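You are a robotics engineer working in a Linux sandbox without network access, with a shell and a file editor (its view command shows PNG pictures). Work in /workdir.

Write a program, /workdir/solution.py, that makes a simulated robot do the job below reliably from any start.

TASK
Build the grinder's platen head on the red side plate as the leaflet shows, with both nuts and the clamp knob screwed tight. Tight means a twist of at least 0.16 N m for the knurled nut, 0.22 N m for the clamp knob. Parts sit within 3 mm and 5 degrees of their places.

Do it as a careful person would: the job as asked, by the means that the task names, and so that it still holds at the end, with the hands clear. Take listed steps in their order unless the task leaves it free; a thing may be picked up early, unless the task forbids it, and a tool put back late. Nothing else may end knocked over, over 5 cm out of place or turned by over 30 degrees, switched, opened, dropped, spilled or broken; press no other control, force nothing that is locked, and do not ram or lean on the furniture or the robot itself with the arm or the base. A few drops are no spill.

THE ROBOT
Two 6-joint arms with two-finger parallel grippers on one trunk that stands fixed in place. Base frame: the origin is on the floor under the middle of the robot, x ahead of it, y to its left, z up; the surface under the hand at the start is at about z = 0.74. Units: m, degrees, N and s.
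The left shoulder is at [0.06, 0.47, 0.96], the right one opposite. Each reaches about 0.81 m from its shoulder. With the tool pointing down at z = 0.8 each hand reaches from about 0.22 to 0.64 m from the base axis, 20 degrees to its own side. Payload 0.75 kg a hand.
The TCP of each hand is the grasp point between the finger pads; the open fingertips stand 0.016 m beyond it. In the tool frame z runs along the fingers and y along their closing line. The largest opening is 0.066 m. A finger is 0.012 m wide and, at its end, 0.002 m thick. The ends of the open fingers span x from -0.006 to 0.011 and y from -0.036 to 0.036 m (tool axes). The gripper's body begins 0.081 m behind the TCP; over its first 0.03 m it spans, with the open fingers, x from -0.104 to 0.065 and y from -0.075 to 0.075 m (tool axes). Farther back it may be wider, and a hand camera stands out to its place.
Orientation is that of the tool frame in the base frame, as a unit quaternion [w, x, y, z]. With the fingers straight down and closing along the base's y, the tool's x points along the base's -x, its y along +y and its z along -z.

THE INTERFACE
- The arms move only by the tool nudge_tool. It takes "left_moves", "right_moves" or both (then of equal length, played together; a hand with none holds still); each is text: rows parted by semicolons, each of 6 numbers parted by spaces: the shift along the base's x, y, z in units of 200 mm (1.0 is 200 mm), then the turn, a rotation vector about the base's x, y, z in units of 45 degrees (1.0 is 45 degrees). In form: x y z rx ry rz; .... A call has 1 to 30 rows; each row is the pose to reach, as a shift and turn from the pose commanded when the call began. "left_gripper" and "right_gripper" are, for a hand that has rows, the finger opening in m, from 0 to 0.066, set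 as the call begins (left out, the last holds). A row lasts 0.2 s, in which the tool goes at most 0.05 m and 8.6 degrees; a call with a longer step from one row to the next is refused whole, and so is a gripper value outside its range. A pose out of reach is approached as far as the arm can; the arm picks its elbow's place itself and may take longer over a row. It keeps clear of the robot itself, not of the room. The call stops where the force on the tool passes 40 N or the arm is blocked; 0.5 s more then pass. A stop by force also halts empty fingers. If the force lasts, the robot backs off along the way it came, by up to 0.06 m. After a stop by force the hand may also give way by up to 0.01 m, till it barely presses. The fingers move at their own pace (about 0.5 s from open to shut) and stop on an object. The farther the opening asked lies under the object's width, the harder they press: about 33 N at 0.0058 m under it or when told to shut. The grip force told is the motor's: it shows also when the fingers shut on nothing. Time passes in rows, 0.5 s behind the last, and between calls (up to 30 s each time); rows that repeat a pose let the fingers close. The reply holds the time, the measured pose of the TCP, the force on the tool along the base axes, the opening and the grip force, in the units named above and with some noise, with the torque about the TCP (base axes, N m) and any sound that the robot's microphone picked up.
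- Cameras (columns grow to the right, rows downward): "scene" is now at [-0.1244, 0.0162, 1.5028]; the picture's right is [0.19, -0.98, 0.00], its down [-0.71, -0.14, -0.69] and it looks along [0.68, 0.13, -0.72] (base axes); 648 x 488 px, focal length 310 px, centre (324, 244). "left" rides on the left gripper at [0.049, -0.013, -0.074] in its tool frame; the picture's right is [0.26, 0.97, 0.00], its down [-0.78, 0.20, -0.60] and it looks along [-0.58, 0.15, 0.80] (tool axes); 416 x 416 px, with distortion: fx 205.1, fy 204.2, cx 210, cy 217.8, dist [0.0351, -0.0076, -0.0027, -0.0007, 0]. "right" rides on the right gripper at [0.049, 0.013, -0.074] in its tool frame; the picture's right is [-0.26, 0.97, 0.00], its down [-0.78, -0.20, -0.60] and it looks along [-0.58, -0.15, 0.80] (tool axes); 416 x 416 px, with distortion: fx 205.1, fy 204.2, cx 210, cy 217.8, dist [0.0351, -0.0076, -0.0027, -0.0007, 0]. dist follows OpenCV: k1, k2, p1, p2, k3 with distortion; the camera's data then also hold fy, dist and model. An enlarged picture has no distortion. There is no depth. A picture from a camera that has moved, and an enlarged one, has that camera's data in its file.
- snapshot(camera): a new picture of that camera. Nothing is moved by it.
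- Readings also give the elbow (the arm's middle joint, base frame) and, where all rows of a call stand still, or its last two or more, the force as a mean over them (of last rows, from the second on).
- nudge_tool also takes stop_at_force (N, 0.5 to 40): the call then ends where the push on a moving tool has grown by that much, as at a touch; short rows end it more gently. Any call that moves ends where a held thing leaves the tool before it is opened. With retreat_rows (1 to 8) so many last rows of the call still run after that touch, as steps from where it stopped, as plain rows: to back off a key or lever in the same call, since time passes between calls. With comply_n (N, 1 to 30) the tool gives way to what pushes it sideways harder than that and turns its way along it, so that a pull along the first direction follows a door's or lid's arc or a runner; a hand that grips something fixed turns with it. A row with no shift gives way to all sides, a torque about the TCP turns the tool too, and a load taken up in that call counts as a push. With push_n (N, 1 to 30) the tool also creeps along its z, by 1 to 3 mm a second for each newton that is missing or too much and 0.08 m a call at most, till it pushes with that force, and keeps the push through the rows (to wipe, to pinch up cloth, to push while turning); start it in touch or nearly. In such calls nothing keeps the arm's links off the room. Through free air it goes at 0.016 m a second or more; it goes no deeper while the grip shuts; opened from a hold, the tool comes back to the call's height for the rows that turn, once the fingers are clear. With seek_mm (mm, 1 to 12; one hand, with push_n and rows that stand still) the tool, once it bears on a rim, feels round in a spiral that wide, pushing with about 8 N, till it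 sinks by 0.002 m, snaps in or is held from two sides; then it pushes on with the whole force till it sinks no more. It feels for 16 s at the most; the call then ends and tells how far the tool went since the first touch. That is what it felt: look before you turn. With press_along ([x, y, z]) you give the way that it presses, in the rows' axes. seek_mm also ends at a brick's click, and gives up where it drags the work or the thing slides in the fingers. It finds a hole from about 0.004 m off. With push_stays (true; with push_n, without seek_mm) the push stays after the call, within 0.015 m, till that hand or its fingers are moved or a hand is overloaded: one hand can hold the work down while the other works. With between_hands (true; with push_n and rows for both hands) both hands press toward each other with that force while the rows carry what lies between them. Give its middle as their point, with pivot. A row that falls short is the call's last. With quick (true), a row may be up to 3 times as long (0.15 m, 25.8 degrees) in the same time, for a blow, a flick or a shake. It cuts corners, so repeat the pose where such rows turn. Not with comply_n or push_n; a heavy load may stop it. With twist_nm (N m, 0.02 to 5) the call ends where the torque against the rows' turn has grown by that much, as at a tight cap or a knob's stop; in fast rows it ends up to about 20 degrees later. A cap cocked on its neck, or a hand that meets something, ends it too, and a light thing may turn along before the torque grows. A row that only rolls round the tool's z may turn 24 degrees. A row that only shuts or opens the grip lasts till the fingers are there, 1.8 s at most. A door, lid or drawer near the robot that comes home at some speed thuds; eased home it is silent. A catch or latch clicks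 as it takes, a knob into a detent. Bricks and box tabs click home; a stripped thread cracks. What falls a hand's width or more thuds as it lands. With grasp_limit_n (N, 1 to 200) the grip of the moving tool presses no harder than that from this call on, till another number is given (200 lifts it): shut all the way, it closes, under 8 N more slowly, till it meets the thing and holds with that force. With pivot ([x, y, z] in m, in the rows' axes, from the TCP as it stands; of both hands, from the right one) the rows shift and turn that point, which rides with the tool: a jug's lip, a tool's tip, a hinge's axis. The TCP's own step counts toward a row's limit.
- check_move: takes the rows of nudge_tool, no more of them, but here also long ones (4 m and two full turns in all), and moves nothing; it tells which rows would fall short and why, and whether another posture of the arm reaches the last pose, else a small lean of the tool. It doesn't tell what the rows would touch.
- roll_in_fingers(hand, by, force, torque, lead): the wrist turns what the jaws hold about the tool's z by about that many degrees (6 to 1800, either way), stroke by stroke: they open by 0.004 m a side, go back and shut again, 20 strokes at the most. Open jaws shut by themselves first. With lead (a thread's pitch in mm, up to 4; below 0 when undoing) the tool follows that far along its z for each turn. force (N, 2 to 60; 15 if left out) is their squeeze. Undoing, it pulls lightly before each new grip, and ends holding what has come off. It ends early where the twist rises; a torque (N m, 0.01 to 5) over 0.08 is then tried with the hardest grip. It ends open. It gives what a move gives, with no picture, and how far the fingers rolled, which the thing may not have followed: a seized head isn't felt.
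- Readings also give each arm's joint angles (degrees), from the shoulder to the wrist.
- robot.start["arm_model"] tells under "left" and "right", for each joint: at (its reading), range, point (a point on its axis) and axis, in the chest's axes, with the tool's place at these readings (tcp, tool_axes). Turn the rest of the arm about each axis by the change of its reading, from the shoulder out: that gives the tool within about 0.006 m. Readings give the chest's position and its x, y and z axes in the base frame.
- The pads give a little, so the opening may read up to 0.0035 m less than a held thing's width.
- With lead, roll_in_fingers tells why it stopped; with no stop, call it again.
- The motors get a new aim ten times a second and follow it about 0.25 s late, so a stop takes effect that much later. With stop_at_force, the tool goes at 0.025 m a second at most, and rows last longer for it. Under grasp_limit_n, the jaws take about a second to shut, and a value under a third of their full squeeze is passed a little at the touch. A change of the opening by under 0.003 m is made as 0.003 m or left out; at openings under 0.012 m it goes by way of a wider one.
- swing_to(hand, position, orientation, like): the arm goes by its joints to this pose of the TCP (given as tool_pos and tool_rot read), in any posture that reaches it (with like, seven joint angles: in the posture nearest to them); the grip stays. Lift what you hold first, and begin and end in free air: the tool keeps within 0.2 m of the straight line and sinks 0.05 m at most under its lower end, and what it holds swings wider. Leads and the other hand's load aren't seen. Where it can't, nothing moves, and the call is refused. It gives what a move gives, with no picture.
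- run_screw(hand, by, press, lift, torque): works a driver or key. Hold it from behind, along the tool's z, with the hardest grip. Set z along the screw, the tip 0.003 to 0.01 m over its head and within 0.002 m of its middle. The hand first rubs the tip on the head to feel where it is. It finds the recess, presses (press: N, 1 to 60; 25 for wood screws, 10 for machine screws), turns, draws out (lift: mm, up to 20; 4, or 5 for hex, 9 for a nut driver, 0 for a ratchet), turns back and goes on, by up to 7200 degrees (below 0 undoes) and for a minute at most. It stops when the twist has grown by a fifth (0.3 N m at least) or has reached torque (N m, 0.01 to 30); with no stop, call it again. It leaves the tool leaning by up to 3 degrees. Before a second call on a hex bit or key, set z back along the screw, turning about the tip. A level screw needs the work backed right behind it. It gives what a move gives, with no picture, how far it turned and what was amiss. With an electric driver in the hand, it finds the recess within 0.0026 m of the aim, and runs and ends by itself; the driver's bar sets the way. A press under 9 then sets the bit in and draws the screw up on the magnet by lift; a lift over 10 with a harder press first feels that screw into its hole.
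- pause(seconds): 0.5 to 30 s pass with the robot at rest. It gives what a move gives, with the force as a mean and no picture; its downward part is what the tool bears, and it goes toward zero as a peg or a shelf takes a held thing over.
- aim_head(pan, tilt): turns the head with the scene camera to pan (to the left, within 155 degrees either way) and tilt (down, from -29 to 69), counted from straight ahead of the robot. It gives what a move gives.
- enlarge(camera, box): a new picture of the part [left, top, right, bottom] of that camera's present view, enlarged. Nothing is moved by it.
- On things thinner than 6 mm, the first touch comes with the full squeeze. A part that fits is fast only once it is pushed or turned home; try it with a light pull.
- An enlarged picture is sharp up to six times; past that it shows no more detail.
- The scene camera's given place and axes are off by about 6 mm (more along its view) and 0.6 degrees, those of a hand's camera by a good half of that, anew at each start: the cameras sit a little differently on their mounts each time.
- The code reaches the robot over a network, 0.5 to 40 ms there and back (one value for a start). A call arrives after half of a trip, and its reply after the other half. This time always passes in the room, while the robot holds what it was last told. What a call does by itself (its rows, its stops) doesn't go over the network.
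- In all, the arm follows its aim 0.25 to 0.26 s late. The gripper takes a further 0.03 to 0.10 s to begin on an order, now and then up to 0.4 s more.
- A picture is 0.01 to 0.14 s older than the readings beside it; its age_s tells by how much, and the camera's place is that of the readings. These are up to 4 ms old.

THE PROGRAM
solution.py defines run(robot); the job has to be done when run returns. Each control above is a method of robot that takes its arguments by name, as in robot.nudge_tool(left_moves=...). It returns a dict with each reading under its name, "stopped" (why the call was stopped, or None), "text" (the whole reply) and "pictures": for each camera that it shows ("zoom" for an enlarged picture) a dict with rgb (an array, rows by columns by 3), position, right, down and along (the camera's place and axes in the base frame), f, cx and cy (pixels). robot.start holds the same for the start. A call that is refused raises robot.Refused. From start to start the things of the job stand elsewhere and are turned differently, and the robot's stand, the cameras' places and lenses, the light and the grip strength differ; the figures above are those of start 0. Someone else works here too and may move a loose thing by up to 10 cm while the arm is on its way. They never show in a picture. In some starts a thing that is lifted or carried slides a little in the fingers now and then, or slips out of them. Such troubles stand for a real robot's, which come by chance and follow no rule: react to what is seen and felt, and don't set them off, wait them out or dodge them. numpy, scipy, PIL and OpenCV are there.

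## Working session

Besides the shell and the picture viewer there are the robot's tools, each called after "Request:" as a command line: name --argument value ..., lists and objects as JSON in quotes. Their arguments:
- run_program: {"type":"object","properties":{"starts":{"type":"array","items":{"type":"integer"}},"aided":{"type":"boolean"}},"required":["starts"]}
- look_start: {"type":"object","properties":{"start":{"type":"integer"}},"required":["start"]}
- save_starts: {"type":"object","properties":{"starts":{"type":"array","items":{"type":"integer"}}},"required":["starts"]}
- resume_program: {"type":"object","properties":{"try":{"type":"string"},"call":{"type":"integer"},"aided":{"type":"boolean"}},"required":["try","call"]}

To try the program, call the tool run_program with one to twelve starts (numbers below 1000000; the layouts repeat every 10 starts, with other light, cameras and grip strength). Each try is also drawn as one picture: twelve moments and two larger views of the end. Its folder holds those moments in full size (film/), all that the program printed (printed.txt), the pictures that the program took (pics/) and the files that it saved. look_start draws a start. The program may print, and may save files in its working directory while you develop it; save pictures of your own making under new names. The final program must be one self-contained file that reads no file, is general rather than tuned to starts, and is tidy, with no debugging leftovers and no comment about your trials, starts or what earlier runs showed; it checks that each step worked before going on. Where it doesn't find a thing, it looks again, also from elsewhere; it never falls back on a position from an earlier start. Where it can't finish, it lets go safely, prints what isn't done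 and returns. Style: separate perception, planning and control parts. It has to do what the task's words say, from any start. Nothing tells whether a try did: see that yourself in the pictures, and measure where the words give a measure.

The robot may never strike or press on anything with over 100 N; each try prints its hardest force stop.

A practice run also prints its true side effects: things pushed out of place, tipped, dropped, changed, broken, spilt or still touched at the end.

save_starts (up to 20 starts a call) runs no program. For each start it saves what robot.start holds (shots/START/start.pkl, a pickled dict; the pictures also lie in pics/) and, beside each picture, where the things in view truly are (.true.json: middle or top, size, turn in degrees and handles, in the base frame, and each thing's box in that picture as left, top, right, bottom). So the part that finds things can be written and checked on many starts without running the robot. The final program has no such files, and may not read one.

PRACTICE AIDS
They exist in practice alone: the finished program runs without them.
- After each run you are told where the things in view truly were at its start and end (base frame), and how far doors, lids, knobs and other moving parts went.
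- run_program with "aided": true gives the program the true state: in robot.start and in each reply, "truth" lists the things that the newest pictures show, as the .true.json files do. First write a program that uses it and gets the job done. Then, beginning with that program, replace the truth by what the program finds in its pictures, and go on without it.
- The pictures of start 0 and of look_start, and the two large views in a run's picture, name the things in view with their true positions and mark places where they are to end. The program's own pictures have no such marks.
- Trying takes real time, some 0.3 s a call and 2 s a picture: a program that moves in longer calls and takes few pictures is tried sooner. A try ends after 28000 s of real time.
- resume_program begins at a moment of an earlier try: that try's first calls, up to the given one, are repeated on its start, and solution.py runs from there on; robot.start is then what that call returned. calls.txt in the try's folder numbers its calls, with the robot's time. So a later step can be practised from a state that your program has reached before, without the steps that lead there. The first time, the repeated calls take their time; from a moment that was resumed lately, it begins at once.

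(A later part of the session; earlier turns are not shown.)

```bash
cd /workdir; cat src/50_planning.py src/60_control.py
```

```text
# ======================================================================================
# Planning
# ======================================================================================

WIDEST = 0.066
HOVER = 16 * MM
SEATED = 2.8 * MM               # how far the rim of a seated part may seem to stand proud
CRUISE = TABLE + 105 * MM       # above every loose part
LONGEST_STROKE = 150 * DEG
HOPELESS = 1000                 # the cost of a plan that would run into something
LEAFLET = 0.72                  # the hands stay nearer than the stand at the back

# The pitch of a thread, how far a part runs down it and the twist that makes the part tight.
Thread = namedtuple("Thread", "pitch travel torque")
THREADS = {NUT: Thread(1.5 * MM, 9 * MM, 0.16), KNOB: Thread(1.25 * MM, 7.5 * MM, 0.22)}

# How high above a part's underside the fingertips hold it.
HOLDS = {SPACER: 3.5 * MM, BEARING: 4.3 * MM, SLEEVE: 20 * MM, BLACK_WHEEL: 26 * MM,
         BLUE_WHEEL: 26 * MM, WASHER: 0, NUT: 2.5 * MM, KNOB: 63 * MM, PLATEN: 42 * MM}

# A goal for a part: its pose there, how far above that it starts onto its pin, and its thread.
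# A spot on the table has no pin.
Seat = namedtuple("Seat", "pose entry thread")

# How a hand carries a part: the part's poses at both ends; the hand's pose in the part's frame
# as the fingers shut and as they hold it; their opening; the angle of one stroke of screwing.
Carry = namedtuple("Carry", "cost side source goal approach grasp opening stroke")


def assembly_steps(plate):
    """The leaflet's steps in their order, as (kind, where, seat)."""
    def seat(kind, where, height, pin):
        return Seat(plate @ frame(where + UP * height), pin - height, THREADS.get(kind))

    wheels = {"left": BLACK_WHEEL, "right": BLUE_WHEEL}
    steps = []
    for kind, height in ((SPACER, 0), (BEARING, 12), (SLEEVE, 22), (None, 16),
                         (BEARING, 58), (WASHER, 68), (NUT, 73.5)):
        for side, axle in AXLES.items():
            part = kind or wheels[side]
            steps.append((part, "on the %s axle" % side, seat(part, axle, height * MM, AXLE_TOP)))
    return steps + [(PLATEN, "on its pins", seat(PLATEN, STUD, 0, STUD_TOP)),
                    (KNOB, "on the stud", seat(KNOB, STUD, PLATEN_FOOT, STUD_TOP))]


def grip_width(kind):
    return 6 * MM if kind is PLATEN else 2 * kind.radius


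def hand_pose(position, azimuth, tilt):
    """Fingers down, the camera looking toward the azimuth, the tips leaning that way by tilt."""
    return frame(position) @ turn(2, azimuth) @ turn(1, np.pi - tilt)


def bearing_to(calibration, place):
    """The azimuth of a place as seen from an arm's shoulder."""
    x, y, _ = place - calibration.kinematics.shoulder
    return np.arctan2(y, x)


def clearances(points, solids, margins=0.0):
    """How far the points, less their margins, stay beside or above each solid."""
    return np.array([((points @ planes[:, :3].T + planes[:, 3])[:, planes[:, 2] > -0.5].max(1) - margins).min()
                     for planes in solids])


def ring_grasp(kind, tilt):
    """The hand's pose, in a round part's frame, with the fingers at this angle to its axis."""
    if abs(tilt) > 60 * DEG:
        return hand_pose(kind.middle + (np.sign(tilt) * min(kind.radius - 4 * MM, 8 * MM), 0, 0), 0, tilt)
    pad, most = min((kind.height - HOLDS[kind]) / 2, 6 * MM), kind.radius - 5.5 * MM
    return hand_pose((np.clip(pad * np.tan(tilt), -most, most), 0, HOLDS[kind] + 4 * MM * abs(np.sin(tilt))),
                     0, tilt)


class Planner:
    """Finds the least awkward way for one arm to carry one part to a seat."""

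    def __init__(self, side, calibration, bench, thing):
        self.side, self.calibration, self.thing, self.misses = side, calibration, thing, bench.misses
        self.obstacles = bench.obstacles(thing)
        self.opening = min(max(grip_width(thing.kind) + 14 * MM, 32 * MM), WIDEST)
        self.points = hand_points(self.opening)
        self.margins = np.minimum(3 * MM - 0.12 * self.points[:, 2], 10 * MM)
        self.takes = {}

    def cost(self, pose, rise, ease):
        """How awkward a hand pose is, with the way up from it; ease is the reserve to aim at."""
        if pose[2, 2] > -np.cos(57 * DEG) or abs(pose[2, 1]) > 0.5:
            return np.inf
        spare = min(reserve(self.calibration.joints(raised(pose, height))) for height in (0, rise))
        if spare < 4 * DEG:
            return np.inf
        body = apply(pose, self.points)
        cuts = -clearances(body, self.obstacles, self.margins)
        crowding = (np.maximum(cuts, 0) / (2 * MM)) ** 2 + (np.maximum(cuts - 5 * MM, 0) / (0.3 * MM)) ** 2
        overhang = max(body[:, 0].max() - max(pose[0, 3] + 0.04, 0.62), 0)
        return crowding.sum() + (max(ease - spare, 0) / (6 * DEG)) ** 2 + (overhang / 0.025) ** 2

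    def take_cost(self, pose):
        again = sum(12 * np.exp(-np.sum((difference(pose, miss) / np.repeat([20 * MM, 25 * DEG], 3)) ** 2))
                    for miss in self.misses)
        return again + self.cost(pose, self.thing.skin[:, 2].max() - pose[2, 3] + 2 * HOVER, 22 * DEG)

    def put_cost(self, pose, seat):
        return self.cost(pose, seat.entry + HOVER, (36 if seat.entry else 22) * DEG)

    def turn_cost(self, pose):
        """The cost of fingers that do not close level, or not across the arm's line."""
        aside = np.angle(complex(pose[1, 1], -pose[0, 1]) / np.exp(1j * bearing_to(self.calibration, pose[:3, 3])))
        return (aside / (60 * DEG)) ** 2 + (pose[2, 1] / 0.1) ** 2

    def best_source(self, tilt):
        """The cost and the frame in which a round part is best taken."""
        if tilt not in self.takes:
            grasp = ring_grasp(self.thing.kind, tilt)
            poses = [self.thing.pose @ end @ turn(2, roll)
                     for end in self.thing.kind.ends for roll in np.arange(0, 360, 10) * DEG]
            self.takes[tilt] = min(((self.take_cost(pose @ grasp) + self.turn_cost(pose @ grasp), pose)
                                    for pose in poses), key=first)
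        return self.takes[tilt]

    def best_goal(self, grasp, seat):
        """The cost, the pose and the stroke for a round part at its seat."""
        centre = frame(apply(seat.pose, self.thing.kind.middle))
        bearing = bearing_to(self.calibration, centre[:3, 3])
        asides = span((120 if seat.entry else 180) * DEG, 10 * DEG)
        poses = [centre @ turn(2, bearing + aside) @ inverse(centre) @ seat.pose for aside in asides]
        costs = np.array([self.put_cost(pose @ grasp, seat) + self.turn_cost(pose @ grasp) for pose in poses])
        if lean(seat.pose) > 45 * DEG:      # with a top toward the shoulder, it can be stood up next
            costs += 30 * (1 - np.cos(len(self.thing.kind.ends) * (asides - np.pi)))
        counts = range(4, int(round(LONGEST_STROKE / (10 * DEG))) + 1) if seat.thread else (0,)
        cost, last, count = min((costs[k - count:k + 1].max() + (count and (20 / count) ** 2), k, count)
                                for count in counts for k in range(count, len(costs)))
        return cost, poses[last], count * 10 * DEG

    def ring_plans(self, seat):
        tilts, best = (0, 8, 15, 22, 29, 36, -10), np.inf
        if lean(seat.pose) > 45 * DEG:
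            tilts = (90, -90, 70, -70, 110, -110)
        elif self.thing.leaning:
            tilts = (0, 12, -12, 24, -24, 36, -36, 45, -45, 54, -54)
        for tilt in np.array(tilts) * DEG:
            grasp = ring_grasp(self.thing.kind, tilt)
            slant = ((np.pi - lean(seat.pose @ grasp)) / (10 * DEG)) ** 2
            take, source = self.best_source(tilt) if slant < best else (np.inf, None)
            if take + slant < best:
                put, goal, stroke = self.best_goal(grasp, seat)
                best = min(best, take + put + slant)
                yield Carry(take + put + slant, self.side, source, goal, grasp, grasp, self.opening, stroke)

    def platen_plans(self, seat):
        """The fingers pinch the platen's face; to reach farther, they may tip it as they shut."""
        pinch, source = np.array([PLATEN_FACE, 0, HOLDS[PLATEN]]), self.thing.pose
        for azimuth, tilt in grid((90, -90), (-10, 0, 10, 20, 30, 40, 48)) * DEG:
            grasp = hand_pose(pinch, azimuth, tilt)
            put = self.put_cost(seat.pose @ grasp, seat) + (tilt / (15 * DEG)) ** 2
            for tip in np.array([0, 7, 14, 21, 28]) * DEG:
                approach = frame(pinch) @ turn(1, -tip) @ frame(-pinch) @ grasp
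                cost = put + self.take_cost(source @ approach) + (tip / (5 * DEG)) ** 2
                yield Carry(cost, self.side, source, seat.pose, approach, grasp, self.opening, 0.0)

    def plan(self, seat):
        plans = self.platen_plans if self.thing.kind is PLATEN else self.ring_plans
        return min(plans(seat), key=first, default=Carry(np.inf, *[None] * 7))


def staging_seats(bench, thing):
    """Bare spots on the table to stand a part on; either hand gets at the first of them."""
    kind, spots = thing.kind, bench.free_spots
    room = spots[:, 2] - kind.radius
    for other in bench.having("loose"):
        if other is not thing:
            room = np.minimum(room, apart(spots[:, None], other.skin).min(1) - kind.radius)
    crowding = (np.maximum(50 * MM - room, 0) / (10 * MM)) ** 2
    reach = np.hypot(spots[:, 0] - 0.06, np.abs(spots[:, 1]) + 0.47)
    strays = [np.maximum(reach - 0.53, 0) / 0.02]
    strays += [apart(spots, (0.38, y)) / 0.05 for y in (-0.33, -0.15, 0.15, 0.33)]
    return [Seat(frame((*spots[np.argmin(crowding + stray ** 2), :2], TABLE)), 0.0, None) for stray in strays]


def lying(kind, seat):
    """The seat of a round part that lies on its side on a spot."""
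    return seat._replace(pose=raised(seat.pose, kind.radius) @ turn(1, 90 * DEG) @ frame(-kind.middle))


def carries(calibrations, bench, thing, seats):
    """The better arm's carry of a part to each of these seats."""
    planners = [Planner(side, calibration, bench, thing) for side, calibration in calibrations.items()]
    return [min((planner.plan(seat) for planner in planners), key=first) for seat in seats]


def choose_carry(calibrations, bench, things, seat):
    """Which of these parts goes next, how and where to.

    An upright part goes to the seat, or to a spot where the other hand can take it over.
    One that is not upright is stood up on a spot, or first laid there the right way round.
    """
    options = []
    for thing in things:
        spots = staging_seats(bench, thing)
        goals, stops, delay = [seat], spots[:1], 25
        if thing.leaning:
            goals, stops, delay = spots, [lying(thing.kind, spot) for spot in spots], 70
        options += [(carry.cost, thing, carry, goal)
                    for carry, goal in zip(carries(calibrations, bench, thing, goals), goals)]
        if min(map(first, options)) < delay:
            continue
        rest = replace(bench, things=[other for other in bench.things if other is not thing], misses=[])
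        for carry, stop in zip(carries(calibrations, bench, thing, stops), stops):
            if carry.cost + delay < min(map(first, options)):
                onward = min(carries(calibrations, rest, Thing(thing.kind, carry.goal), goals), key=first)
                options.append((carry.cost + delay + min(onward.cost, HOPELESS / 2), thing, carry, stop))
    cost, thing, carry, goal = min(options, key=first)
    if cost > HOPELESS:
        raise Trouble("no hand gets at the %s" % thing.kind.name)
    return thing, carry, goal


def vantage(calibration, obstacles, target, distance, earlier):
    """The cost and the pose of a hand that points at a target and sees it, unlike earlier eyes."""
    options, points = [(np.inf, None)], hand_points(WIDEST)
    probes = target + block((-10, 10), (-10, 10), (5,))
    seen_from = [(eye - target) / np.linalg.norm(eye - target) for eye in earlier]
    for aside, tilt, back in grid(span(120, 30), (-10, 5, 20, 35, 50), (0, 40, 100)) * (DEG, DEG, MM):
        pose = hand_pose(target, bearing_to(calibration, target) + aside, tilt) @ frame(-(distance + back) * UP)
        spare = reserve(calibration.joints(pose))
        body = apply(pose, points)
        if spare > 6 * DEG and body[:, 0].max() < LEAFLET and clearances(body, obstacles).min() > 15 * MM:
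            eye = (pose @ inverse(calibration.tips_in_camera))[:3, 3]
            ray = (eye - target) / np.linalg.norm(eye - target)
            cost = (20 * hidden(eye, probes, obstacles, 0).mean() + ((tilt - 15 * DEG) / (25 * DEG)) ** 2
                    + (aside / (80 * DEG)) ** 2 + (max(20 * DEG - spare, 0) / (8 * DEG)) ** 2 + back / (20 * MM)
                    + sum(8 * np.exp(8 * (ray @ other - 1)) for other in seen_from))
            options.append((cost, pose))
    return min(options, key=first)


def within_reach(calibration, pose):
    """The pose, drawn toward the shoulder as far as is needed."""
    angle = bearing_to(calibration, pose[:3, 3])
    inward = frame(-4 * MM * np.array([np.cos(angle), np.sin(angle), 0]))
    for _ in range(40):
        if reserve(calibration.joints(pose)) > 3 * DEG:
            break
        pose = inward @ pose
    return pose


def route(calibration, obstacles, points, start, goal):
    """Hand poses that lead up from the start, over everything in the way and down to the goal."""
    def climb(pose, top):
        heights = np.linspace(0, top - pose[2, 3], int((top - pose[2, 3]) / (15 * MM)) + 2)
        return [pose] + [within_reach(calibration, raised(pose, height)) for height in heights[1:]]

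    begin, end = calibration.joints(start), calibration.joints(goal)
    count = int(max(np.linalg.norm(goal[:3, 3] - start[:3, 3]) / 0.03,
                    np.abs(end - begin).max() / (6 * DEG))) + 1
    arc = [calibration.tips(begin + (end - begin) * k / count) for k in range(count + 1)]
    hang = max(pose[2, 3] - apply(pose, points)[:, 2].min() for pose in arc)
    for floor in np.arange(CRUISE + hang, 1.08, 10 * MM):
        heights = np.maximum(np.linspace(start[2, 3], goal[2, 3], count + 1), floor)
        way = [within_reach(calibration, raised(pose, height - pose[2, 3]))
               for pose, height in zip(arc, heights)]
        steps = [pose for a, b in zip(way, way[1:]) for pose in between(a, b, 12 * MM, 6 * DEG)]
        if all(clearances(apply(pose, points), obstacles).min() > 12 * MM for pose in steps):
            break
    return climb(start, heights[0])[1:] + way + climb(goal, heights[-1])[::-1]
# ======================================================================================
# Control
# ======================================================================================

# How far each joint sags and sticks: by itself, per N m of the arm's weight and per N m of a load.
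SAG = np.array([[0, 0, 0, 0, 0, 0], [0, 0.145, 0.14, 0.8, 0.8, 0], [0, 0.26, 0.08, 0.3, 0.3, 0]]) * DEG
STICTION = np.array([[0.27, 0.29, 0.42, 0.05, 0.15, 0.2], [0, 0.055, 0, 0, 0, 0], [0, 0.09, 0.03, 0, 0, 0]]) * DEG
LEARNING_RATES = np.array([0.4, 0.55, 0.25, 0.12, 0.12, 0.12])


def reading_pose(reply, side):
    w, x, y, z = reply[side + "_tool_rot"]
    return frame(reply[side + "_tool_pos"], Rotation.from_quat([x, y, z, w]).as_matrix())


class Camera:
    """Takes enlarged pictures of places in the room."""

    def __init__(self, robot, name):
        self.robot, self.name = robot, name
        self.lens = View(robot.start["pictures"][name])
        self.gains = white_balance(self.lens)

    def photo(self, eye, points=None):
        """A view that holds the points, or the whole picture, for a camera that is at eye."""
        size = self.lens.size.astype(float)
        box = np.r_[0, 0, size]
        if points is not None:
            pixels = np.clip(self.lens.project(apply(inverse(eye), points)), 0, size)
            half = size / 2 * np.clip((np.ptp(pixels, axis=0) / size).max(), 1 / 6, 1)
            middle = np.clip((pixels.min(0) + pixels.max(0)) / 2, half, size - half)
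            box = np.clip(np.r_[middle - half, middle + half], 0, np.r_[size, size])
        reply = self.robot.enlarge(camera=self.name, box=box.round(1).tolist())
        return View(reply["pictures"]["zoom"], self.gains)


class Arm:
    """Moves a hand's fingertips to true poses, allowing for sag and friction in the joints."""

    def __init__(self, robot, side):
        self.robot, self.side = robot, side
        self.kinematics = Kinematics(side)
        self.camera = Camera(robot, side)
        tool = reading_pose(robot.start, side)
        self.calibration = Calibration(self.kinematics, inverse(tool) @ self.camera.lens.eye)
        self.local = np.eye(4)      # a correction that holds near the last sighting
        self.leads = np.zeros((2, 6))       # learned extra aim of each joint, going down and up
        self.burden = 0.0           # the mass that the hand bears
        self.load = None            # the part in the hand
        self.held = None            # its pose in the frame of the fingertips
        self.take(robot.start)
        self.aim = self.joints
        self.sure = False           # whether the aim is known to be the robot's own

    def take(self, reply):
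        """Takes in the readings. The tool's pose is told more finely than the joint angles."""
        rough = np.delete(reply[self.side + "_joint angles"], 2) * DEG
        weights = np.array([10.0] * 3 + [0.75] * 3)
        slopes = self.kinematics.jacobian(rough) * weights[:, None]
        miss = difference(reading_pose(reply, self.side), self.kinematics.tool(rough)) * weights
        self.joints = rough + np.linalg.solve(slopes.T @ slopes + np.eye(6), slopes.T @ miss)
        self.opening = reply[self.side + "_opening"]
        self.reply = reply

    @property
    def eye(self):
        return self.local @ self.calibration.camera(self.joints)

    @property
    def tips(self):
        return self.eye @ self.calibration.tips_in_camera

    def joints_for(self, tips):
        return self.calibration.joints(inverse(self.local) @ tips)

    def aim_for(self, joints, ways=np.zeros(6)):
        """The aim that brings the joints to these angles, each moving its way (-1, 0 or 1)."""
        torques = np.array([np.ones(6), self.kinematics.weight_torques(joints),
                            -9.81 * self.burden * self.kinematics.jacobian(joints)[2]])
        lead = self.leads.mean(0) + ways * (self.leads[1] - self.leads[0]) / 2
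        return joints - (SAG * torques).sum(0) + ways * (STICTION * np.abs(torques)).sum(0) + lead

    def swing(self, tips):
        """Goes to a pose in free air by an absolute order, after which the aim is known."""
        joints = self.aim_for(self.joints_for(tips))
        tool = self.kinematics.tool(joints)
        x, y, z, w = Rotation.from_matrix(tool[:3, :3]).as_quat().tolist()
        try:
            self.take(self.robot.swing_to(hand=self.side, position=tool[:3, 3].tolist(),
                                          orientation=[w, x, y, z],
                                          like=(np.insert(joints, 2, 0) / DEG).tolist()))
        except self.robot.Refused:
            return
        self.sure = not self.reply["stopped"]
        self.aim = joints if self.sure else self.joints

    def send(self, aims, opening=None):
        """Plays the joint aims as rows."""
        options = {} if opening is None else {self.side + "_gripper": float(opening)}
        path, last = [], self.aim
        for aim in aims:
            step = difference(self.kinematics.tool(aim), self.kinematics.tool(last))
            count = int(max(np.linalg.norm(step[:3]) / 0.045, np.linalg.norm(step[3:]) / (8 * DEG))) + 1
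            path += [last + (aim - last) * k / count for k in range(1, count + 1)]
            last = aim
        for k in range(0, len(path), 30):
            origin = self.kinematics.tool(self.aim)
            rows = [difference(self.kinematics.tool(aim), origin) / np.repeat([0.2, 45 * DEG], 3)
                    for aim in path[k:k + 30]]
            moves = "; ".join(" ".join("%.6f" % value for value in row) for row in rows)
            self.take(self.robot.nudge_tool(**{self.side + "_moves": moves}, **options))
            self.aim = path[k:k + 30][-1]
            self.sure &= "out of reach" not in self.reply["text"]
            if self.reply["stopped"]:
                self.aim, self.sure = self.joints, False
                raise Trouble("the %s hand was stopped: %s" % (self.side, self.reply["stopped"]))

    def follow(self, poses, free=True, opening=None):
        """Moves the fingertips through the poses, one a row; free if nothing is touched."""
        start, last, ways, aims = self.joints, self.joints, np.zeros(6), []
        for pose in poses:
            target = self.joints_for(pose)
            if reserve(target) < -2 * DEG:
                raise Trouble("a pose is out of the %s arm's reach" % self.side)
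            moving = np.abs(target - last) > 0.04 * DEG
            ways, last = np.where(moving, np.sign(target - last), ways), np.where(moving, target, last)
            aims.append(self.aim_for(last, ways))
        aims += [aims[-1], aims[-1], self.aim_for(last)] if free else [aims[-1]]
        self.send(aims, opening)
        note("follow", side=self.side, start=start, q=self.joints, target=last, aim=self.aim, ways=ways, droop=self.leads.mean(0), leads=self.leads, stiction=np.abs(self.aim_for(last, ways) - self.aim_for(last)), burden=self.burden, n=len(poses), free=free, err=difference(self.tips, poses[-1]), reply=self.reply)  #DBG
        if free and self.sure:
            short = np.clip(last - self.joints, -0.5 * DEG, 0.5 * DEG) * [ways < 0, ways > 0]
            self.leads = np.clip(0.97 * self.leads + LEARNING_RATES * short, -0.6 * DEG, 0.6 * DEG)

    def line(self, pose, step=8 * MM, free=True):
        self.follow(between(self.tips, pose, step, 3 * DEG), free)

    def settle(self, pose, level=0.9 * MM, vertical=2 * MM):
        """Goes straight to a pose in free air, and again until it is near enough."""
        for attempt in range(7):
            miss = difference(pose, self.tips)
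            error = max(np.linalg.norm(miss[:2]) / level, abs(miss[2]) / vertical,
                        np.linalg.norm(miss[3:]) / (0.8 * DEG))
            if error < 1 + 0.15 * max(attempt - 2, 0):
                return True
            self.line(pose)
        self.sure = False
        return error < 3

    def grip(self, opening):
        self.send([self.aim] * 4, opening)

    def photo(self, points=None, screens=()):
        view = self.camera.photo(self.eye, points)
        view.eye = self.eye
        view.screens = hand_shape(self.opening).at(self.tips).solids + list(screens)
        return view
```

```bash
cd /workdir; cat src/70_cell.py
```

```text
# ======================================================================================
# Getting about and looking
# ======================================================================================

class Cell:
    """The robot at its bench."""

    def __init__(self, robot):
        self.robot = robot
        self.arms = {side: Arm(robot, side) for side in AXLES}
        self.scene = Camera(robot, "scene")
        self.scene_eye = None
        self.bench = None

    @staticmethod
    def parking(arm):
        return hand_pose((0.26, 0.55 * np.sign(arm.kinematics.shoulder[1]), 1.01), 0, 0)

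    def park(self, but=None):
        for arm in self.arms.values():
            if arm is not but and apart(arm.tips[:3, 3], self.parking(arm)[:3, 3]) > 0.04:
                self.travel(arm, self.parking(arm))

    def travel(self, arm, goal, opening=None):
        points = hand_points(max(arm.opening, opening or 0))
        if arm.load:
            points = np.vstack([points, apply(arm.held, arm.load.kind.skin)])
        arm.local = np.eye(4)
        if not arm.sure:
            arm.swing(within_reach(arm.calibration, raised(arm.tips, 20 * MM)))
        arm.follow(route(arm.calibration, self.bench.obstacles(arm.load), points, arm.tips, goal), opening=opening)

    def prepare(self):
        for arm in self.arms.values():
            arm.swing(self.parking(arm))
        self.find_plate()
        self.survey()
        for arm in self.arms.values():
            self.calibrate(arm)

    def find_plate(self):
        for pan, tilt in ((0, 46), (25, 42), (-25, 42), (0, 58)):
            self.robot.aim_head(pan=pan, tilt=tilt)
            wide = self.scene.photo(None)
            for place in spot_plate(wide):
                view = self.scene.photo(wide.eye, place + block((-90, 90), (-150, 150), (0, 90)))
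                fit = fit_plate(view, place)
                show(view, [(PLATE, fit.pose)], "plate %.2f" % fit.quality)  #DBG
                if fit.quality > 0.7:
                    origin = view.on_level(view.pixels(fit.pose[:3, 3]), PLATE_TOP)
                    self.bench = Bench(frame(origin) @ turn(2, heading(fit.pose)))
                    self.scene_eye = self.bench.plate @ inverse(fit.pose) @ view.eye
                    say("plate", origin * 1000, heading(fit.pose) / DEG, fit.quality)  #DBG
                    return
        raise Trouble("the red plate was not found")

    def scene_view(self, middle, half):
        view = self.scene.photo(self.scene_eye, np.r_[middle, TABLE] + grid(*zip(-np.array(half), half), (0, 0.05)))
        view.eye, view.screens = self.scene_eye, self.bench.screens()
        return view

    def scene_tiles(self):
        """Overlapping views of the whole bench, each with the place in its middle."""
        self.park()
        return [(self.scene_view(middle, (0.15, 0.18)), middle) for middle in grid((0.41, 0.64), span(0.44, 0.22))]

    def survey(self):
        """Finds the parts, their boards and the bare table with the scene camera."""
        bench = self.bench
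        found = find_parts([view for view, _ in self.scene_tiles()])
        say("found", [(s.kind.name, round(float(s.score), 2), (s.pose[:2, 3] * 1000).round().astype(int).tolist()) for s in found])  #DBG
        bench.things = [Thing(sighting.kind, sighting.pose) for sighting in found]
        bench.add_boards()
        for kind, count in STOCK.items():
            behind_plate = bench.plate @ frame((0.14, 0, TABLE - PLATE_TOP))
            bench.things += [Thing(kind, behind_plate, "lost") for _ in range(count - len(bench.having("loose", kind)))]
        places = grid(np.arange(0.28, 0.46, 0.01), span(0.36, 0.01), (TABLE,))
        bench.free_spots = np.c_[places[:, :2], bare_table(self.scene_view((0.37, 0), (0.19, 0.46)), places)]

    def calibrate_fingertips(self, arm):
        arm.grip(0.045)
        view = arm.photo(apply(arm.tips, block((-15, 15), (-35, 35), (-15, 5))))
        view.eye, view.screens = inverse(arm.calibration.tips_in_camera), []
        fit = fit_fingertips(view, arm.opening)
        show(view, [(fingertip_shape(arm.opening), fit.pose)], "tips %.2f" % fit.quality)  #DBG
        say("tips", arm.side, fit.pose[:3, 3] * 1000, fit.quality)  #DBG
        if fit.quality > 0.75:
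            arm.calibration.mount = frame(-fit.pose[:3, 3]) @ arm.calibration.mount
        arm.grip(WIDEST)
        return fit.quality > 0.75

    def calibrate(self, arm):
        """Looks at the plate from several postures to learn the arm's errors."""
        self.park(but=arm)
        target = apply(self.bench.plate, 0.7 * AXLES[arm.side])
        azimuth = bearing_to(arm.calibration, target)
        fingertips, fixes = False, 0
        for aside, tilt, back, height in ((0, 5, 0.13, 0.18), (50, 0, 0.12, 0.15), (-50, 0, 0.12, 0.15),
                                          (0, 25, 0.11, 0.135), (0, -8, 0.2, 0.135), (0, 0, 0.22, 0.07),
                                          (30, 15, 0.15, 0.18), (-30, 15, 0.15, 0.14)):
            toward = azimuth + 0.4 * aside * DEG
            place = target - back * np.array([np.cos(toward), np.sin(toward), 0]) + height * UP
            pose = hand_pose(place, azimuth + aside * DEG, tilt * DEG)
            self.travel(arm, within_reach(arm.calibration, pose))
            fingertips = fingertips or self.calibrate_fingertips(arm)
            fixes += self.fix(arm, (45, 20, 15, 12, 8)[min(fixes, 4)] * MM)
            if fixes >= 6 and fingertips:
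                return
        if fixes < 4 or not fingertips:
            raise Trouble("the %s hand's camera could not be calibrated" % arm.side)

    def fix(self, arm, slack=4 * MM, close=None):
        """Corrects the arm's idea of where it is from a look at the plate."""
        plate = self.bench.plate
        if arm.load:
            arm.load.pose = arm.tips @ arm.held
        screens = [planes for thing in self.bench.having("loose") for planes in thing.solids]
        views = [arm.photo(None, screens)] + ([arm.photo(close, screens)] if close is not None else [])
        fixture = self.bench.fixture()
        for reach in (slack, 2.5 * slack):
            fit = fit_fixture(views, fixture, plate, reach)
            if fit.quality > 0.6 and fit.count > 60:
                break
        else:
            show(views[0], [(fixture, fit.pose)], "nofix %.2f" % fit.quality)  #DBG
            say("no fix", fit.quality, fit.count)  #DBG
            return False
        show(views[0], [(fixture, fit.pose)], "fix %.2f" % fit.quality)  #DBG
        before = arm.tips  #DBG
        seen = inverse(views[0].eye) @ fit.pose
        arm.calibration.learn(arm.joints, seen, plate, fit.information)
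        arm.local = plate @ inverse(seen) @ inverse(arm.calibration.camera(arm.joints))
        say(" fix", fit.quality, fit.count, difference(arm.tips, before)[:3] * 1000, difference(arm.tips, before)[3:] / DEG)  #DBG
        return True

    def look_at(self, arm, thing, slack, spread):
        """The sighting of a part, near where it is thought to be, in a close view from a hand."""
        region = (thing.skin[:, None] + block(*[(-4 - slack / MM, 4 + slack / MM)] * 3)).reshape(-1, 3)
        view = arm.photo(region, self.bench.screens(thing))
        seen = fit_part(view, thing.kind, thing.pose, nearby(thing.kind, slack), spread)
        show(view, [(thing.kind.shape, seen.pose)], "part %.2f" % seen.score)  #DBG
        say(" look", thing.kind.name, float(seen.score), "tint", float(tint(view, thing.kind, seen.pose)), difference(seen.pose, thing.pose)[:3] * 1000, difference(seen.pose, thing.pose)[3:] / DEG)  #DBG
        return seen


def proud(kind, pose, seat):
    """How far a part's rim stands above where it should, if the part is on the seat's pin."""
    if apart(pose[:3, 3], seat.pose[:3, 3]) > 5 * MM:
        return None
    return pose[2, 3] - seat.pose[2, 3] + min(kind.radius, 16 * MM) * np.sin(lean(pose))


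class Search:
    """Finds a lost part: on its pin, else with the scene camera, else with the hands' cameras."""

    def __init__(self, cell, seat):
        self.cell, self.bench, self.seat = cell, cell.bench, seat
        self.eyes = []      # where the close looks so far were taken from

    def go_and_see(self, target, distance, earlier):
        """Points a hand at the target and returns its arm, or None if no hand gets a sight of it."""
        obstacles = self.bench.obstacles()
        _, pose, arm = min(((*vantage(arm.calibration, obstacles, target, distance, earlier), arm)
                            for arm in self.cell.arms.values()), key=first)
        if pose is None:
            return None
        self.cell.park(but=arm)
        self.cell.travel(arm, pose, WIDEST)
        earlier.append(arm.eye[:3, 3])
        return arm

    def view_of(self, target, distance, half, earlier):
        arm = self.go_and_see(target, distance, earlier)
        return arm and arm.photo(target + grid((-half, half), (-half, half), (0,)), self.bench.screens())

    def on_pin(self, thing):
        kind, seat = thing.kind, self.seat
        thing.pose = raised(seat.pose, seat.entry)
        for _ in range(2):
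            arm = self.go_and_see(apply(seat.pose, kind.middle), seat.entry + 40 * MM, self.eyes)
            if arm:
                self.cell.fix(arm)
                hull = apply(seat.pose, kind.skin)
                view = arm.photo(np.vstack([hull - 8 * MM, hull + 8 * MM + seat.entry * UP]), self.bench.screens())
                seen = fit_on_pin(view, kind, seat.pose, seat.entry)
                show(view, [(kind.shape, seen.pose)], "part pin %.2f" % seen.score)  #DBG
                say(" on pin", float(seen.score), difference(seen.pose, seat.pose)[:3] * 1000, lean(seen.pose) / DEG)  #DBG
                above = proud(kind, seen.pose, seat)
                if seen.score > 0.6 and above is not None:
                    done = above < SEATED and not seat.thread
                    thing.pose = raised(seat.pose, 0 if done else seen.pose[2, 3] - seat.pose[2, 3])
                    thing.state = "fitted" if done else "loose"
                    return True
                if seen.score < 0.3:
                    break
        return False

    def confirm(self, thing, hint):
        """Takes a close look at where the part seems to be, and another from elsewhere."""
        kind, thing.pose = thing.kind, hint
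        size = np.linalg.norm(kind.skin - kind.middle, axis=1).max()
        view = self.view_of(thing.middle, 55 * MM + size / 2, size + 22 * MM, self.eyes)
        sightings = sight_strays(view, kind, self.bench, thing.middle, 30 * MM, 2)[:6] if view else []
        show_strays(view, sightings, "close")  #DBG
        if not sightings or sightings[0].score < 0.4:
            return False
        thing.pose = sightings[0].pose
        view = self.view_of(thing.middle, 55 * MM + size / 2, size + 16 * MM, self.eyes) or view
        sightings += sight_strays(view, kind, self.bench, thing.middle, 12 * MM, 1)[:4]
        best = agreed(sightings, (sightings[0].view, view))
        show_strays(view, [best], "second")  #DBG
        thing.pose = best.pose
        true_pose(None, thing)  #DBG
        if best.score > 0.55:
            thing.state = "loose"
        return best.score > 0.55

    def hints(self, kind, last):
        """Poses where a part may be, from ever wider looks."""
        tiles = self.cell.scene_tiles()
        sightings = [sighting for view, middle in tiles
                     for sighting in sight_strays(view, kind, self.bench, middle, 0.2, 2)]
        if kind is PLATEN:
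            sightings += [sighting for view, _ in tiles for sighting in sight_parts(view, kind, 2)]
        places = grid(np.arange(0.31, 0.72, 0.135), span(0.54, 0.18), (PEG_SEAT,))
        places = [np.r_[last[:2], PEG_SEAT], *sorted(places, key=lambda place: apart(place, last))]
        for place in [None] + places:
            if place is not None:
                view = self.view_of(place, 0.14, 0.11, [])
                sightings = sight_strays(view, kind, self.bench, place, 0.14, 3) if view else []
                show_strays(view, sightings, "wide")  #DBG
            yield from distinct(sightings, last)[:2]

    def find(self, thing):
        guess = thing.pose
        near_pin = apart(thing.place, self.seat.pose[:3, 3]) < 40 * MM
        if near_pin and self.on_pin(thing):
            return
        thing.pose = guess
        for hint in islice(self.hints(thing.kind, guess[:3, 3]), 8):
            say(" hint", float(hint.score), hint.pose[:3, 3] * 1000, lean(hint.pose) / DEG)  #DBG
            if self.confirm(thing, hint.pose):
                return
            thing.pose = guess
        if not self.on_pin(thing):
            thing.pose = guess
            raise Missing("the %s is not found" % thing.kind.name)
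```

```bash
cd /workdir; cat src/80_job.py src/90_dbg.py
```

```text
# ======================================================================================
# Handling a part
# ======================================================================================

# Where the part is aimed beside its pin's axis, try by try.
OFFSETS = MM * np.array([[0, 0, 0], [0, 0, 0], [1.3, 0, 0], [-0.65, 1.1, 0], [-0.65, -1.1, 0]])


class Handling:
    """One hand takes one part to one seat."""

    def __init__(self, cell, thing, carry, seat):
        self.cell, self.thing, self.carry, self.seat = cell, thing, carry, seat
        self.arm, self.kind = cell.arms[carry.side], thing.kind
        self.origin = None      # the hand's pose as it took the part
        self.aloft = False      # whether the part would fall if the hand let go
        self.torques = []       # the twists read while screwing

    def run(self):
        self.cell.park(but=self.arm)
        height = self.thing.place[2] - self.seat.pose[2, 3]
        if self.seat.thread and proud(self.kind, self.thing.pose, self.seat) is not None:
            self.screw(self.take_up(np.clip(height, 0, self.seat.thread.travel)))
        else:
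            self.pick()
            if self.seat.thread:
                self.screw(self.enter())
            else:
                self.lower(self.enter() if self.seat.entry else self.hover(), -1.5 * MM)
                self.release()
        self.withdraw()

    def hand_at(self, height, offset=(0, 0, 0)):
        """The hand's pose that holds the part so high above its goal."""
        return frame(offset) @ raised(self.carry.goal, height) @ inverse(self.arm.held)

    def check_grip(self):
        if not -5 * MM < self.arm.opening - grip_width(self.kind) < 3 * MM:
            raise Trouble("the %s is not held properly" % self.kind.name)

    def look_in_hand(self):
        """Measures how the part lies in the fingers."""
        arm, thing = self.arm, self.thing
        thing.pose = arm.tips @ arm.held
        self.check_grip()
        for slack, spread in ((3 * MM, freedom(2 * MM, 2 * MM, 1.5 * DEG, 2 * DEG)),
                              (8 * MM, freedom(5 * MM, 5 * MM, 6 * DEG, 6 * DEG))):
            seen = self.cell.look_at(arm, thing, slack, spread)
            if seen.score > 0.55:
                thing.pose, arm.held = seen.pose, inverse(arm.tips) @ seen.pose
                true_pose(arm, thing)  #DBG
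                return
        raise Trouble("the %s is not seen in the fingers" % self.kind.name)

    def look_at_seat(self, height):
        """How far the part's rim stands above its seat, which is expected to be by height."""
        self.thing.pose = raised(self.carry.goal, height)
        for doubt in (self.kind.mass > 0, True):
            if doubt:
                self.cell.fix(self.arm)
            seen = self.cell.look_at(self.arm, self.thing, 3 * MM, freedom(2 * MM, 4 * MM, 2 * DEG, 0))
            true_pose(None, self.thing)  #DBG
            above = proud(self.kind, seen.pose, self.seat) if seen.score > 0.55 else None
            if above is not None and abs(above - height) < 2 * MM:
                break
        if above is None:
            raise Trouble("the %s is not seen at its seat" % self.kind.name)
        return above

    def pick(self):
        arm, thing, carry, kind = self.arm, self.thing, self.carry, self.kind
        thing.pose = carry.source
        self.origin = thing.pose @ carry.approach
        rise = thing.skin[:, 2].max() - self.origin[2, 3]
        self.cell.travel(arm, raised(self.origin, rise + 2 * HOVER), carry.opening)
        for slack, height in ((12 * MM, 8 * MM), (3 * MM, 4 * MM)):
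            seen = self.cell.look_at(arm, thing, slack, freedom(5 * MM, 3 * MM, 3 * DEG * thing.leaning, 6 * DEG))
            if seen.score < 0.55:
                raise Trouble("the %s is not where it was" % kind.name)
            thing.pose, self.origin = seen.pose, seen.pose @ carry.approach
            arm.settle(raised(self.origin, rise + height), 1.2 * MM, 3 * MM)
        arm.line(self.origin)
        there = arm.settle(self.origin, 1.3 * MM, max(1.0 * MM, kind.height / 20))
        say(" at grasp", difference(arm.tips, self.origin)[:3] * 1000)  #DBG
        if not there:
            raise Trouble("the fingers did not get round the %s" % kind.name)
        arm.grip(0.0)
        say(" gripped", arm.opening * 1000, arm.reply[arm.side + "_gripper_force"], difference(arm.tips, self.origin)[:3] * 1000)  #DBG
        arm.load, arm.held = thing, inverse(arm.tips) @ self.origin @ inverse(carry.grasp)
        self.check_grip()
        arm.burden, self.aloft = kind.mass, True
        arm.line(raised(arm.tips, 25 * MM), 5 * MM, free=False)
        self.look_in_hand()

    def release(self):
        arm = self.arm
        if arm.burden:
            arm.burden = 0.0
            arm.line(arm.tips, free=False)
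        self.thing.pose = arm.tips @ arm.held
        arm.grip(self.carry.opening)
        arm.load, self.aloft = None, False

    def lower(self, start, end, offset=(0, 0, 0)):
        """Lowers the part to a height over its goal, unless it binds; returns where it got to."""
        for height in np.linspace(start, end, int(np.ceil((start - end) / (13 * MM))) + 1)[1:]:
            target = self.hand_at(height, offset)
            self.arm.line(target, 3 * MM, free=False)
            miss = difference(self.arm.tips, target)
            say("  lower", height * 1000, miss[:3] * 1000, self.arm.opening * 1000)  #DBG
            if miss[2] > 6 * MM or np.linalg.norm(miss[:2]) > 4 * MM:
                break
        return height + miss[2]

    def hover(self):
        """Brings the part over a spot on the table; returns its height then."""
        self.cell.travel(self.arm, self.hand_at(HOVER))
        self.look_in_hand()
        self.arm.settle(self.hand_at(6 * MM), 3 * MM, 3 * MM)
        return 6 * MM

    def enter(self):
        """Brings the part over its pin and starts it onto that; returns its height then."""
        arm, seat = self.arm, self.seat
        self.cell.travel(arm, self.hand_at(seat.entry + HOVER))
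        for offset in OFFSETS:
            self.cell.fix(arm, close=apply(seat.pose, block((-35, 35), (-35, 35), (-10, seat.entry / MM))))
            self.look_in_hand()
            above = seat.entry + 4 * MM
            arm.settle(self.hand_at(above, offset))
            say(" at entry", difference(arm.tips, self.hand_at(above, offset))[:3] * 1000)  #DBG
            true_pose(arm, arm.load)  #DBG
            if seat.thread:
                self.lower(above, seat.thread.travel - 3.5 * MM, offset)
                height = self.catch(seat.thread.travel, offset)
            else:
                height = self.lower(above, seat.entry - 9 * MM, offset)
            if height < (seat.thread.travel if seat.thread else seat.entry - 4 * MM):
                self.aloft = False
                return height
            arm.line(self.hand_at(seat.entry + HOVER), 5 * MM)
        raise Trouble("the %s does not go on" % self.kind.name)

    def withdraw(self):
        """Lifts the open hand off a part that it has put down, and checks the part's seat."""
        arm, thing = self.arm, self.thing
        thing.pose = self.carry.goal
        top = max(thing.skin[:, 2].max(), thing.place[2] + self.seat.entry)
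        arm.line(raised(arm.tips, top + HOVER - arm.tips[2, 3]), 10 * MM)
        if self.seat.entry:
            if self.look_at_seat(0.0) > SEATED:
                raise Trouble("the %s is not seated" % self.kind.name)
            thing.state = "fitted"

    def break_off(self):
        """After trouble: takes a held part back to where it came from, lets go and lifts the hand."""
        arm, thing = self.arm, self.thing
        if arm.load:
            arm.grip(0.0)
            if arm.opening < 2 * MM:
                arm.burden = 0.0
            elif self.aloft and self.origin is not None:
                if apart(arm.tips[:3, 3], self.origin[:3, 3]) > 10 * MM:
                    self.cell.travel(arm, raised(self.origin, 25 * MM))
                arm.settle(raised(self.origin, 16 * MM))
                arm.line(raised(self.origin, 1 * MM), 4 * MM, free=False)
            self.release()
        if self.origin is not None:
            self.cell.bench.misses.append(self.origin)
        if thing.state == "loose":
            level = PLATE_TOP if self.cell.bench.over_plate(thing.middle) else PEG_SEAT
            thing.pose, thing.state = frame((*thing.place[:2], level)) @ turn(2, heading(thing.pose)), "lost"
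        if arm.tips[2, 3] < 0.92:
            arm.follow([within_reach(arm.calibration, pose)
                        for pose in between(arm.tips, raised(arm.tips, 0.92 - arm.tips[2, 3]), 12 * MM, DEG)])

    # ---- screwing -----------------------------------------------------------------------

    def regrip(self, height):
        arm = self.arm
        arm.settle(raised(self.carry.goal, height) @ self.carry.grasp, 1.5 * MM, 2.5 * MM)
        arm.grip(0.0)
        arm.load, arm.held = self.thing, inverse(self.carry.grasp)
        self.check_grip()

    def stroke(self, pose, angle, piece, limit):
        """Turns the held part clockwise from a pose, piece by piece, until the twist passes the limit.

        Returns the angle that was turned and the greatest twist beyond that of free running.
        """
        arm, pieces, twisting = self.arm, int(np.ceil(angle / piece)), 0.0
        for angles in np.linspace(0, angle, pieces * int(piece / (6 * DEG)) + 1)[1:].reshape(pieces, -1):
            arm.follow([pose @ turn(2, -turned) @ inverse(arm.held) for turned in angles], free=False)
            self.torques.append(arm.reply[arm.side + "_ft_torque"][2])
            twisting = max(twisting, self.torques[-1] - min(np.median(self.torques), 0.12))
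            if twisting > limit:
                break
        return angles[-1], twisting

    def wind_back(self, height, angle):
        """Lets go and turns the hand back by the angle of the last stroke."""
        self.release()
        self.thing.pose = raised(self.carry.goal, height)
        self.arm.follow([self.thing.pose @ turn(2, back) @ self.carry.grasp
                         for back in np.linspace(-angle, 0, int(angle / (7 * DEG)) + 2)])

    def catch(self, height, offset=(0, 0, 0)):
        """Gives the part a stroke and a light pull. Lets go only if the thread holds it down.

        Returns the part's height on its thread, or infinity if it came up.
        """
        arm, thread = self.arm, self.seat.thread
        pose = frame(offset) @ raised(self.carry.goal, height - 4 * MM)
        angle, _ = self.stroke(pose, self.carry.stroke, 37 * DEG, thread.torque)
        pressed = arm.tips
        arm.line(raised(pressed, 10 * MM), 3 * MM, free=False)
        say("  pull", angle / DEG, difference(arm.tips, pressed)[:3] * 1000, np.round(self.torques[-3:], 2).tolist())  #DBG
        if arm.tips[2, 3] - pressed[2, 3] > 5.5 * MM:
            self.aloft = True
            return np.inf
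        arm.line(pressed, 3 * MM, free=False)
        height = max(height - thread.pitch * angle / (2 * np.pi), 0.0)
        self.wind_back(height, angle)
        return height

    def take_up(self, height):
        """Goes on with a part that is on its pin already; returns its height on the thread."""
        grasp = raised(self.carry.goal, height) @ self.carry.grasp
        self.cell.travel(self.arm, raised(grasp, self.kind.height - HOLDS[self.kind] + 2 * HOVER), self.carry.opening)
        self.cell.fix(self.arm)
        self.regrip(height)
        height = self.catch(height)
        return height if np.isfinite(height) else self.enter()

    def screw(self, height):
        """Runs the part down its thread from a height, stroke by stroke, until it is tight."""
        thread = self.seat.thread
        turned, free, stiff, firm = 0.0, 0.0, 0, 0
        for count in range(90):
            self.regrip(height)
            pose = raised(self.carry.goal, height - 1.5 * MM)
            if stiff:
                angle, twisting = self.stroke(pose, 26 * DEG, 13 * DEG, 1.6 * thread.torque)
            else:
                piece = (37 if height > 1.2 * thread.pitch else 19) * DEG
                angle, twisting = self.stroke(pose, self.carry.stroke, piece, 0.6 * thread.torque)
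            free = 0.0 if twisting > 0.6 * thread.torque else free + angle
            stiff, firm = (stiff + (not free), firm + (twisting > thread.torque)) if free < 70 * DEG else (0, 0)
            turned += angle
            height = max(height - thread.pitch * angle / (2 * np.pi), 0.0)
            say("  stroke", count, height * 1000, angle / DEG, np.round(self.torques[-3:], 2).tolist(), stiff, firm, self.arm.opening * 1000, [(t['centre'], t['yaw'], t['tilt']) for t in TRUTH.get('now', []) if NAMES.get(t['name']) is self.kind and apart(t['centre'], self.seat.pose[:3, 3]) < 0.03])  #DBG
            self.wind_back(height, angle)
            if firm >= 5 or stiff >= 12:
                if not firm:
                    print("The %s is at its stop, but its twist reads low." % self.kind.name)
                return
            if count % 5 == 4:
                above = self.look_at_seat(height)
                height = max(above, 0.0) if abs(above - height) > 2.5 * MM else height
            if turned * thread.pitch / (2 * np.pi) > 1.6 * thread.travel:
                break
        raise Trouble("the %s did not come tight" % self.kind.name)


# ======================================================================================
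# The job
# ======================================================================================

MOST_TROUBLES = 8       # in one step


def carry_on(cell, kind, seat, search):
    """The handling that next brings a part of this kind nearer to the seat; None once one is on it."""
    bench = cell.bench
    for thing in bench.having("lost", kind):
        search.find(thing)
        if thing.state == "fitted":
            return None
    things = bench.having("loose", kind)
    things = ([thing for thing in things if proud(kind, thing.pose, seat) is not None]
              or [thing for thing in things if thing.leaning or bench.over_plate(thing.middle)] or things)
    calibrations = {side: arm.calibration for side, arm in cell.arms.items()}
    thing, carry, goal = choose_carry(calibrations, bench, things, seat)
    say("CARRY", kind.name, carry.side, "cost", float(carry.cost), "tilt", 180 - lean(carry.grasp) / DEG, 180 - lean(carry.source @ carry.approach) / DEG, "from", carry.source[:3, 3] * 1000, lean(carry.source) / DEG, "to", carry.goal[:3, 3] * 1000, lean(carry.goal) / DEG, heading(carry.goal) / DEG, "stroke", carry.stroke / DEG)  #DBG
    return Handling(cell, thing, carry, goal)


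def bring(cell, kind, seat):
    """Gets a part of this kind onto its seat, and tries anew after each trouble."""
    search, handling, troubles = Search(cell, seat), None, []
    for _ in range(4 * MOST_TROUBLES):
        try:
            if handling:
                handling.break_off()
                handling = None
            if len(troubles) >= MOST_TROUBLES or sum(isinstance(each, Missing) for each in troubles) >= 2:
                break
            handling = carry_on(cell, kind, seat, search)
            if handling:
                handling.run()
            if not handling or handling.thing.state == "fitted":
                return
            handling = None
        except (Trouble, cell.robot.Refused) as trouble:
            troubles.append(trouble)
            say("TROUBLE", trouble)  #DBG
            checkpoint(cell, 'trouble')  #DBG
    raise Trouble(troubles[-1] if troubles else "the %s does not get there" % kind.name)


def assemble(cell):
    """Takes the leaflet's steps in their order; returns those that are not done."""
    steps = assembly_steps(cell.bench.plate)
    for done, (kind, _, seat) in enumerate(steps):
        if done < len(cell.bench.having("fitted")): continue  #DBG
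        checkpoint(cell, kind.name.replace(' ', ''))  #DBG
        try:
            bring(cell, kind, seat)
        except Trouble as trouble:
            print("Stopped: %s." % trouble)
            return steps[done:]
    checkpoint(cell, 'end')  #DBG
    return []


def run(robot):
    robot = Spy(robot)  #DBG
    cell = Cell(robot)
    try:
        cell.prepare()
    except (Trouble, robot.Refused) as trouble:
        print("Not done: nothing is assembled, as %s." % trouble)
        return
    left = assemble(cell)
    for kind, where, _ in left:
        print("Not done: the %s %s." % (kind.name, where))
    if not left:
        print("The platen head is built.")
    with suppress(Trouble, robot.Refused):
        cell.park()
LOG = []
T0 = time.time()
def note(what, **kw):
    if 'reply' in kw: kw['reply'] = {k: v for k, v in kw['reply'].items() if k not in ('pictures', 'arm_model')}
    LOG.append(dict(kw, what=what, call=CALLS[0]))
CALLS = [0]
TRUTH = {}
def say(*a):
    with np.printoptions(suppress=True, precision=1, linewidth=200, floatmode='fixed'):
        s = ' '.join([str(CALLS[0])] + [('%.2f' % x if isinstance(x, float) else str(x)) for x in a])
    open('log.txt', 'a').write(s + '\n')
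def show(v, items, txt=''):
    im = v.rgb[..., ::-1].copy()
    for shape, pose in items:
        e = visible_edges(v, shape, pose)
        if len(e.points) == 0: continue
        px = v.pixels(apply(pose, e.points)); o, w = edge_offsets(v, px, e, 2)
        for u, g in zip(px, (abs(o) < 1.2) & (w > .2)):
            cv2.circle(im, tuple(int(a) for a in np.round(u * 8)), 5, (0, 255, 0) if g else (255, 0, 255), -1, cv2.LINE_AA, 3)
    note('view', tag=txt, eye=v.eye, focal=v.focal, centre=v.centre, screens=v.screens if 'part' in txt else None, poses=[p for _, p in items])
    cv2.putText(im, '%d %s' % (CALLS[0], txt), (2, 14), 0, 0.5, (0, 255, 255), 1)
    cv2.imwrite('v%04d_%s.jpg' % (CALLS[0], txt.split(' ')[0]), im, [1, 88])
def show_strays(v, S, tag):
    if v is None: return say(' ', tag, 'no view')
    show(v, [(s.kind.shape, s.pose) for s in S[:1]], '%s %.2f' % (tag, S[0].score if S else 0))
    say(' ', tag, [(round(float(s.score), 2), (apply(s.pose, s.kind.middle) * 1000).round().astype(int).tolist(), int(lean(s.pose) / DEG)) for s in S[:3]])
BUDGET = [2600]
class Overrun(BaseException): pass
class Spy:
    def __init__(s, r): s._r = r; s.start = r.start; s.Refused = r.Refused
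    def __getattr__(s, n):
        f = getattr(s._r, n)
        def g(**kw):
            if CALLS[0] > BUDGET[0]: save(); raise Overrun()
            r = f(**kw); CALLS[0] += 1
            if 'truth' in r: TRUTH['now'] = r['truth']; note('truth', truth=r['truth'])
            if r.get('stopped'): say('STOPPED', r['stopped'])
            t = r.get('text', '')
            for l in t.splitlines():
                if any(k in l.lower() for k in ('sound', 'hear', 'thud', 'click', 'crack', 'short', 'reach')): say('TEXT', l[:200])
            return r
        return g
def save(): pickle.dump(LOG, open('log.pkl', 'wb'))
JOB = []
NAMES = {'short spacer': SPACER, 'sealed bearing': BEARING, 'distance sleeve': SLEEVE, 'rubber tyred wheel': BLACK_WHEEL, 'blue idler wheel': BLUE_WHEEL, 'thrust washer': WASHER, 'knurled nut': NUT, 'clamp knob': KNOB, 'flat platen': PLATEN}
def true_pose(arm, thing):
    if 'now' not in TRUTH: return
    pose = arm.tips @ arm.held if arm else thing.pose
    c = apply(pose, np.array([-0.0108 * (thing.kind is PLATEN), 0, thing.kind.height / 2]))
    P = JOB[0].bench.plate[:3, 3]; c = c + [0.49 - P[0], 0.1 * (P[1] > 0.05) - P[1], 0]
    T = [t for t in TRUTH['now'] if NAMES.get(t['name']) is thing.kind]
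    if T:
        t = min(T, key=lambda t: np.linalg.norm(t['centre'] - c))
        say('   truth', (t['centre'] - c) * 1000, 'tilt', t['tilt'], 'mine', lean(pose) / DEG, 'at', t['centre'])
KINDS = {k.name: k for k in STOCK}
def pack(job):
    b = job.bench
    cam = lambda c: dict(gains=c.gains, lens={k: getattr(c.lens, k) for k in ('focal', 'centre', 'size')})
    st = dict(call=CALLS[0], bench={k: v for k, v in vars(b).items() if k != 'things'}, scene=cam(job.scene),
              job={k: v for k, v in vars(job).items() if k not in ('robot', 'arms', 'scene', 'bench')},
              things=[(t.kind.name, {k: v for k, v in vars(t).items() if k != 'kind'}) for t in b.things], arms={})
    for s, a in job.arms.items():
        c = a.calibration
        st['arms'][s] = dict(cal=dict(mount=c.mount, errors=c.errors, sightings=list(c.sightings)), load=b.things.index(a.load) if a.load else None,
                             cam=cam(a.camera), own={k: getattr(a, k) for k in ('local', 'leads', 'burden', 'held', 'aim', 'sure')})
    return st
def checkpoint(job, tag):
    JOB[:] = [job]
    pickle.dump(pack(job), open('ck%04d_%s.pkl' % (CALLS[0], tag), 'wb'))
def unpack_bench(st):
    return Bench(things=[Thing(KINDS[n], **d) for n, d in st['things']], **st['bench'])
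def restore(robot, blob):
    import base64, zlib
    global white_balance
    st = pickle.loads(zlib.decompress(base64.b64decode(blob)))
    CALLS[0] = st['call']
    pic = dict(rgb=np.zeros((8, 8, 3), np.uint8), right=[1, 0, 0], down=[0, 1, 0], along=[0, 0, 1], position=[0, 0, 0], f=1, cx=1, cy=1)
    robot.start = dict(robot.start, pictures={k: pic for k in ('left', 'right', 'scene')})
    white_balance = lambda v: 1
    job = Cell(robot)
    job.bench = unpack_bench(st); vars(job).update(st['job'])
    def cam(c, d): c.gains = d['gains']; vars(c.lens).update(d['lens'])
    cam(job.scene, st['scene'])
    for s, a in job.arms.items():
        d = st['arms'][s]
        vars(a.calibration).update(d['cal']); cam(a.camera, d['cam']); vars(a).update(d['own'])
        a.load = None if d['load'] is None else job.bench.things[d['load']]
    JOB[:] = [job]
    return job

_run = run
def run(robot):
    import traceback
    try: _run(robot)
    except Exception:
        say('CRASH', traceback.format_exc()); raise
    finally:
        say('END real %d s' % (time.time() - T0)); save()
```

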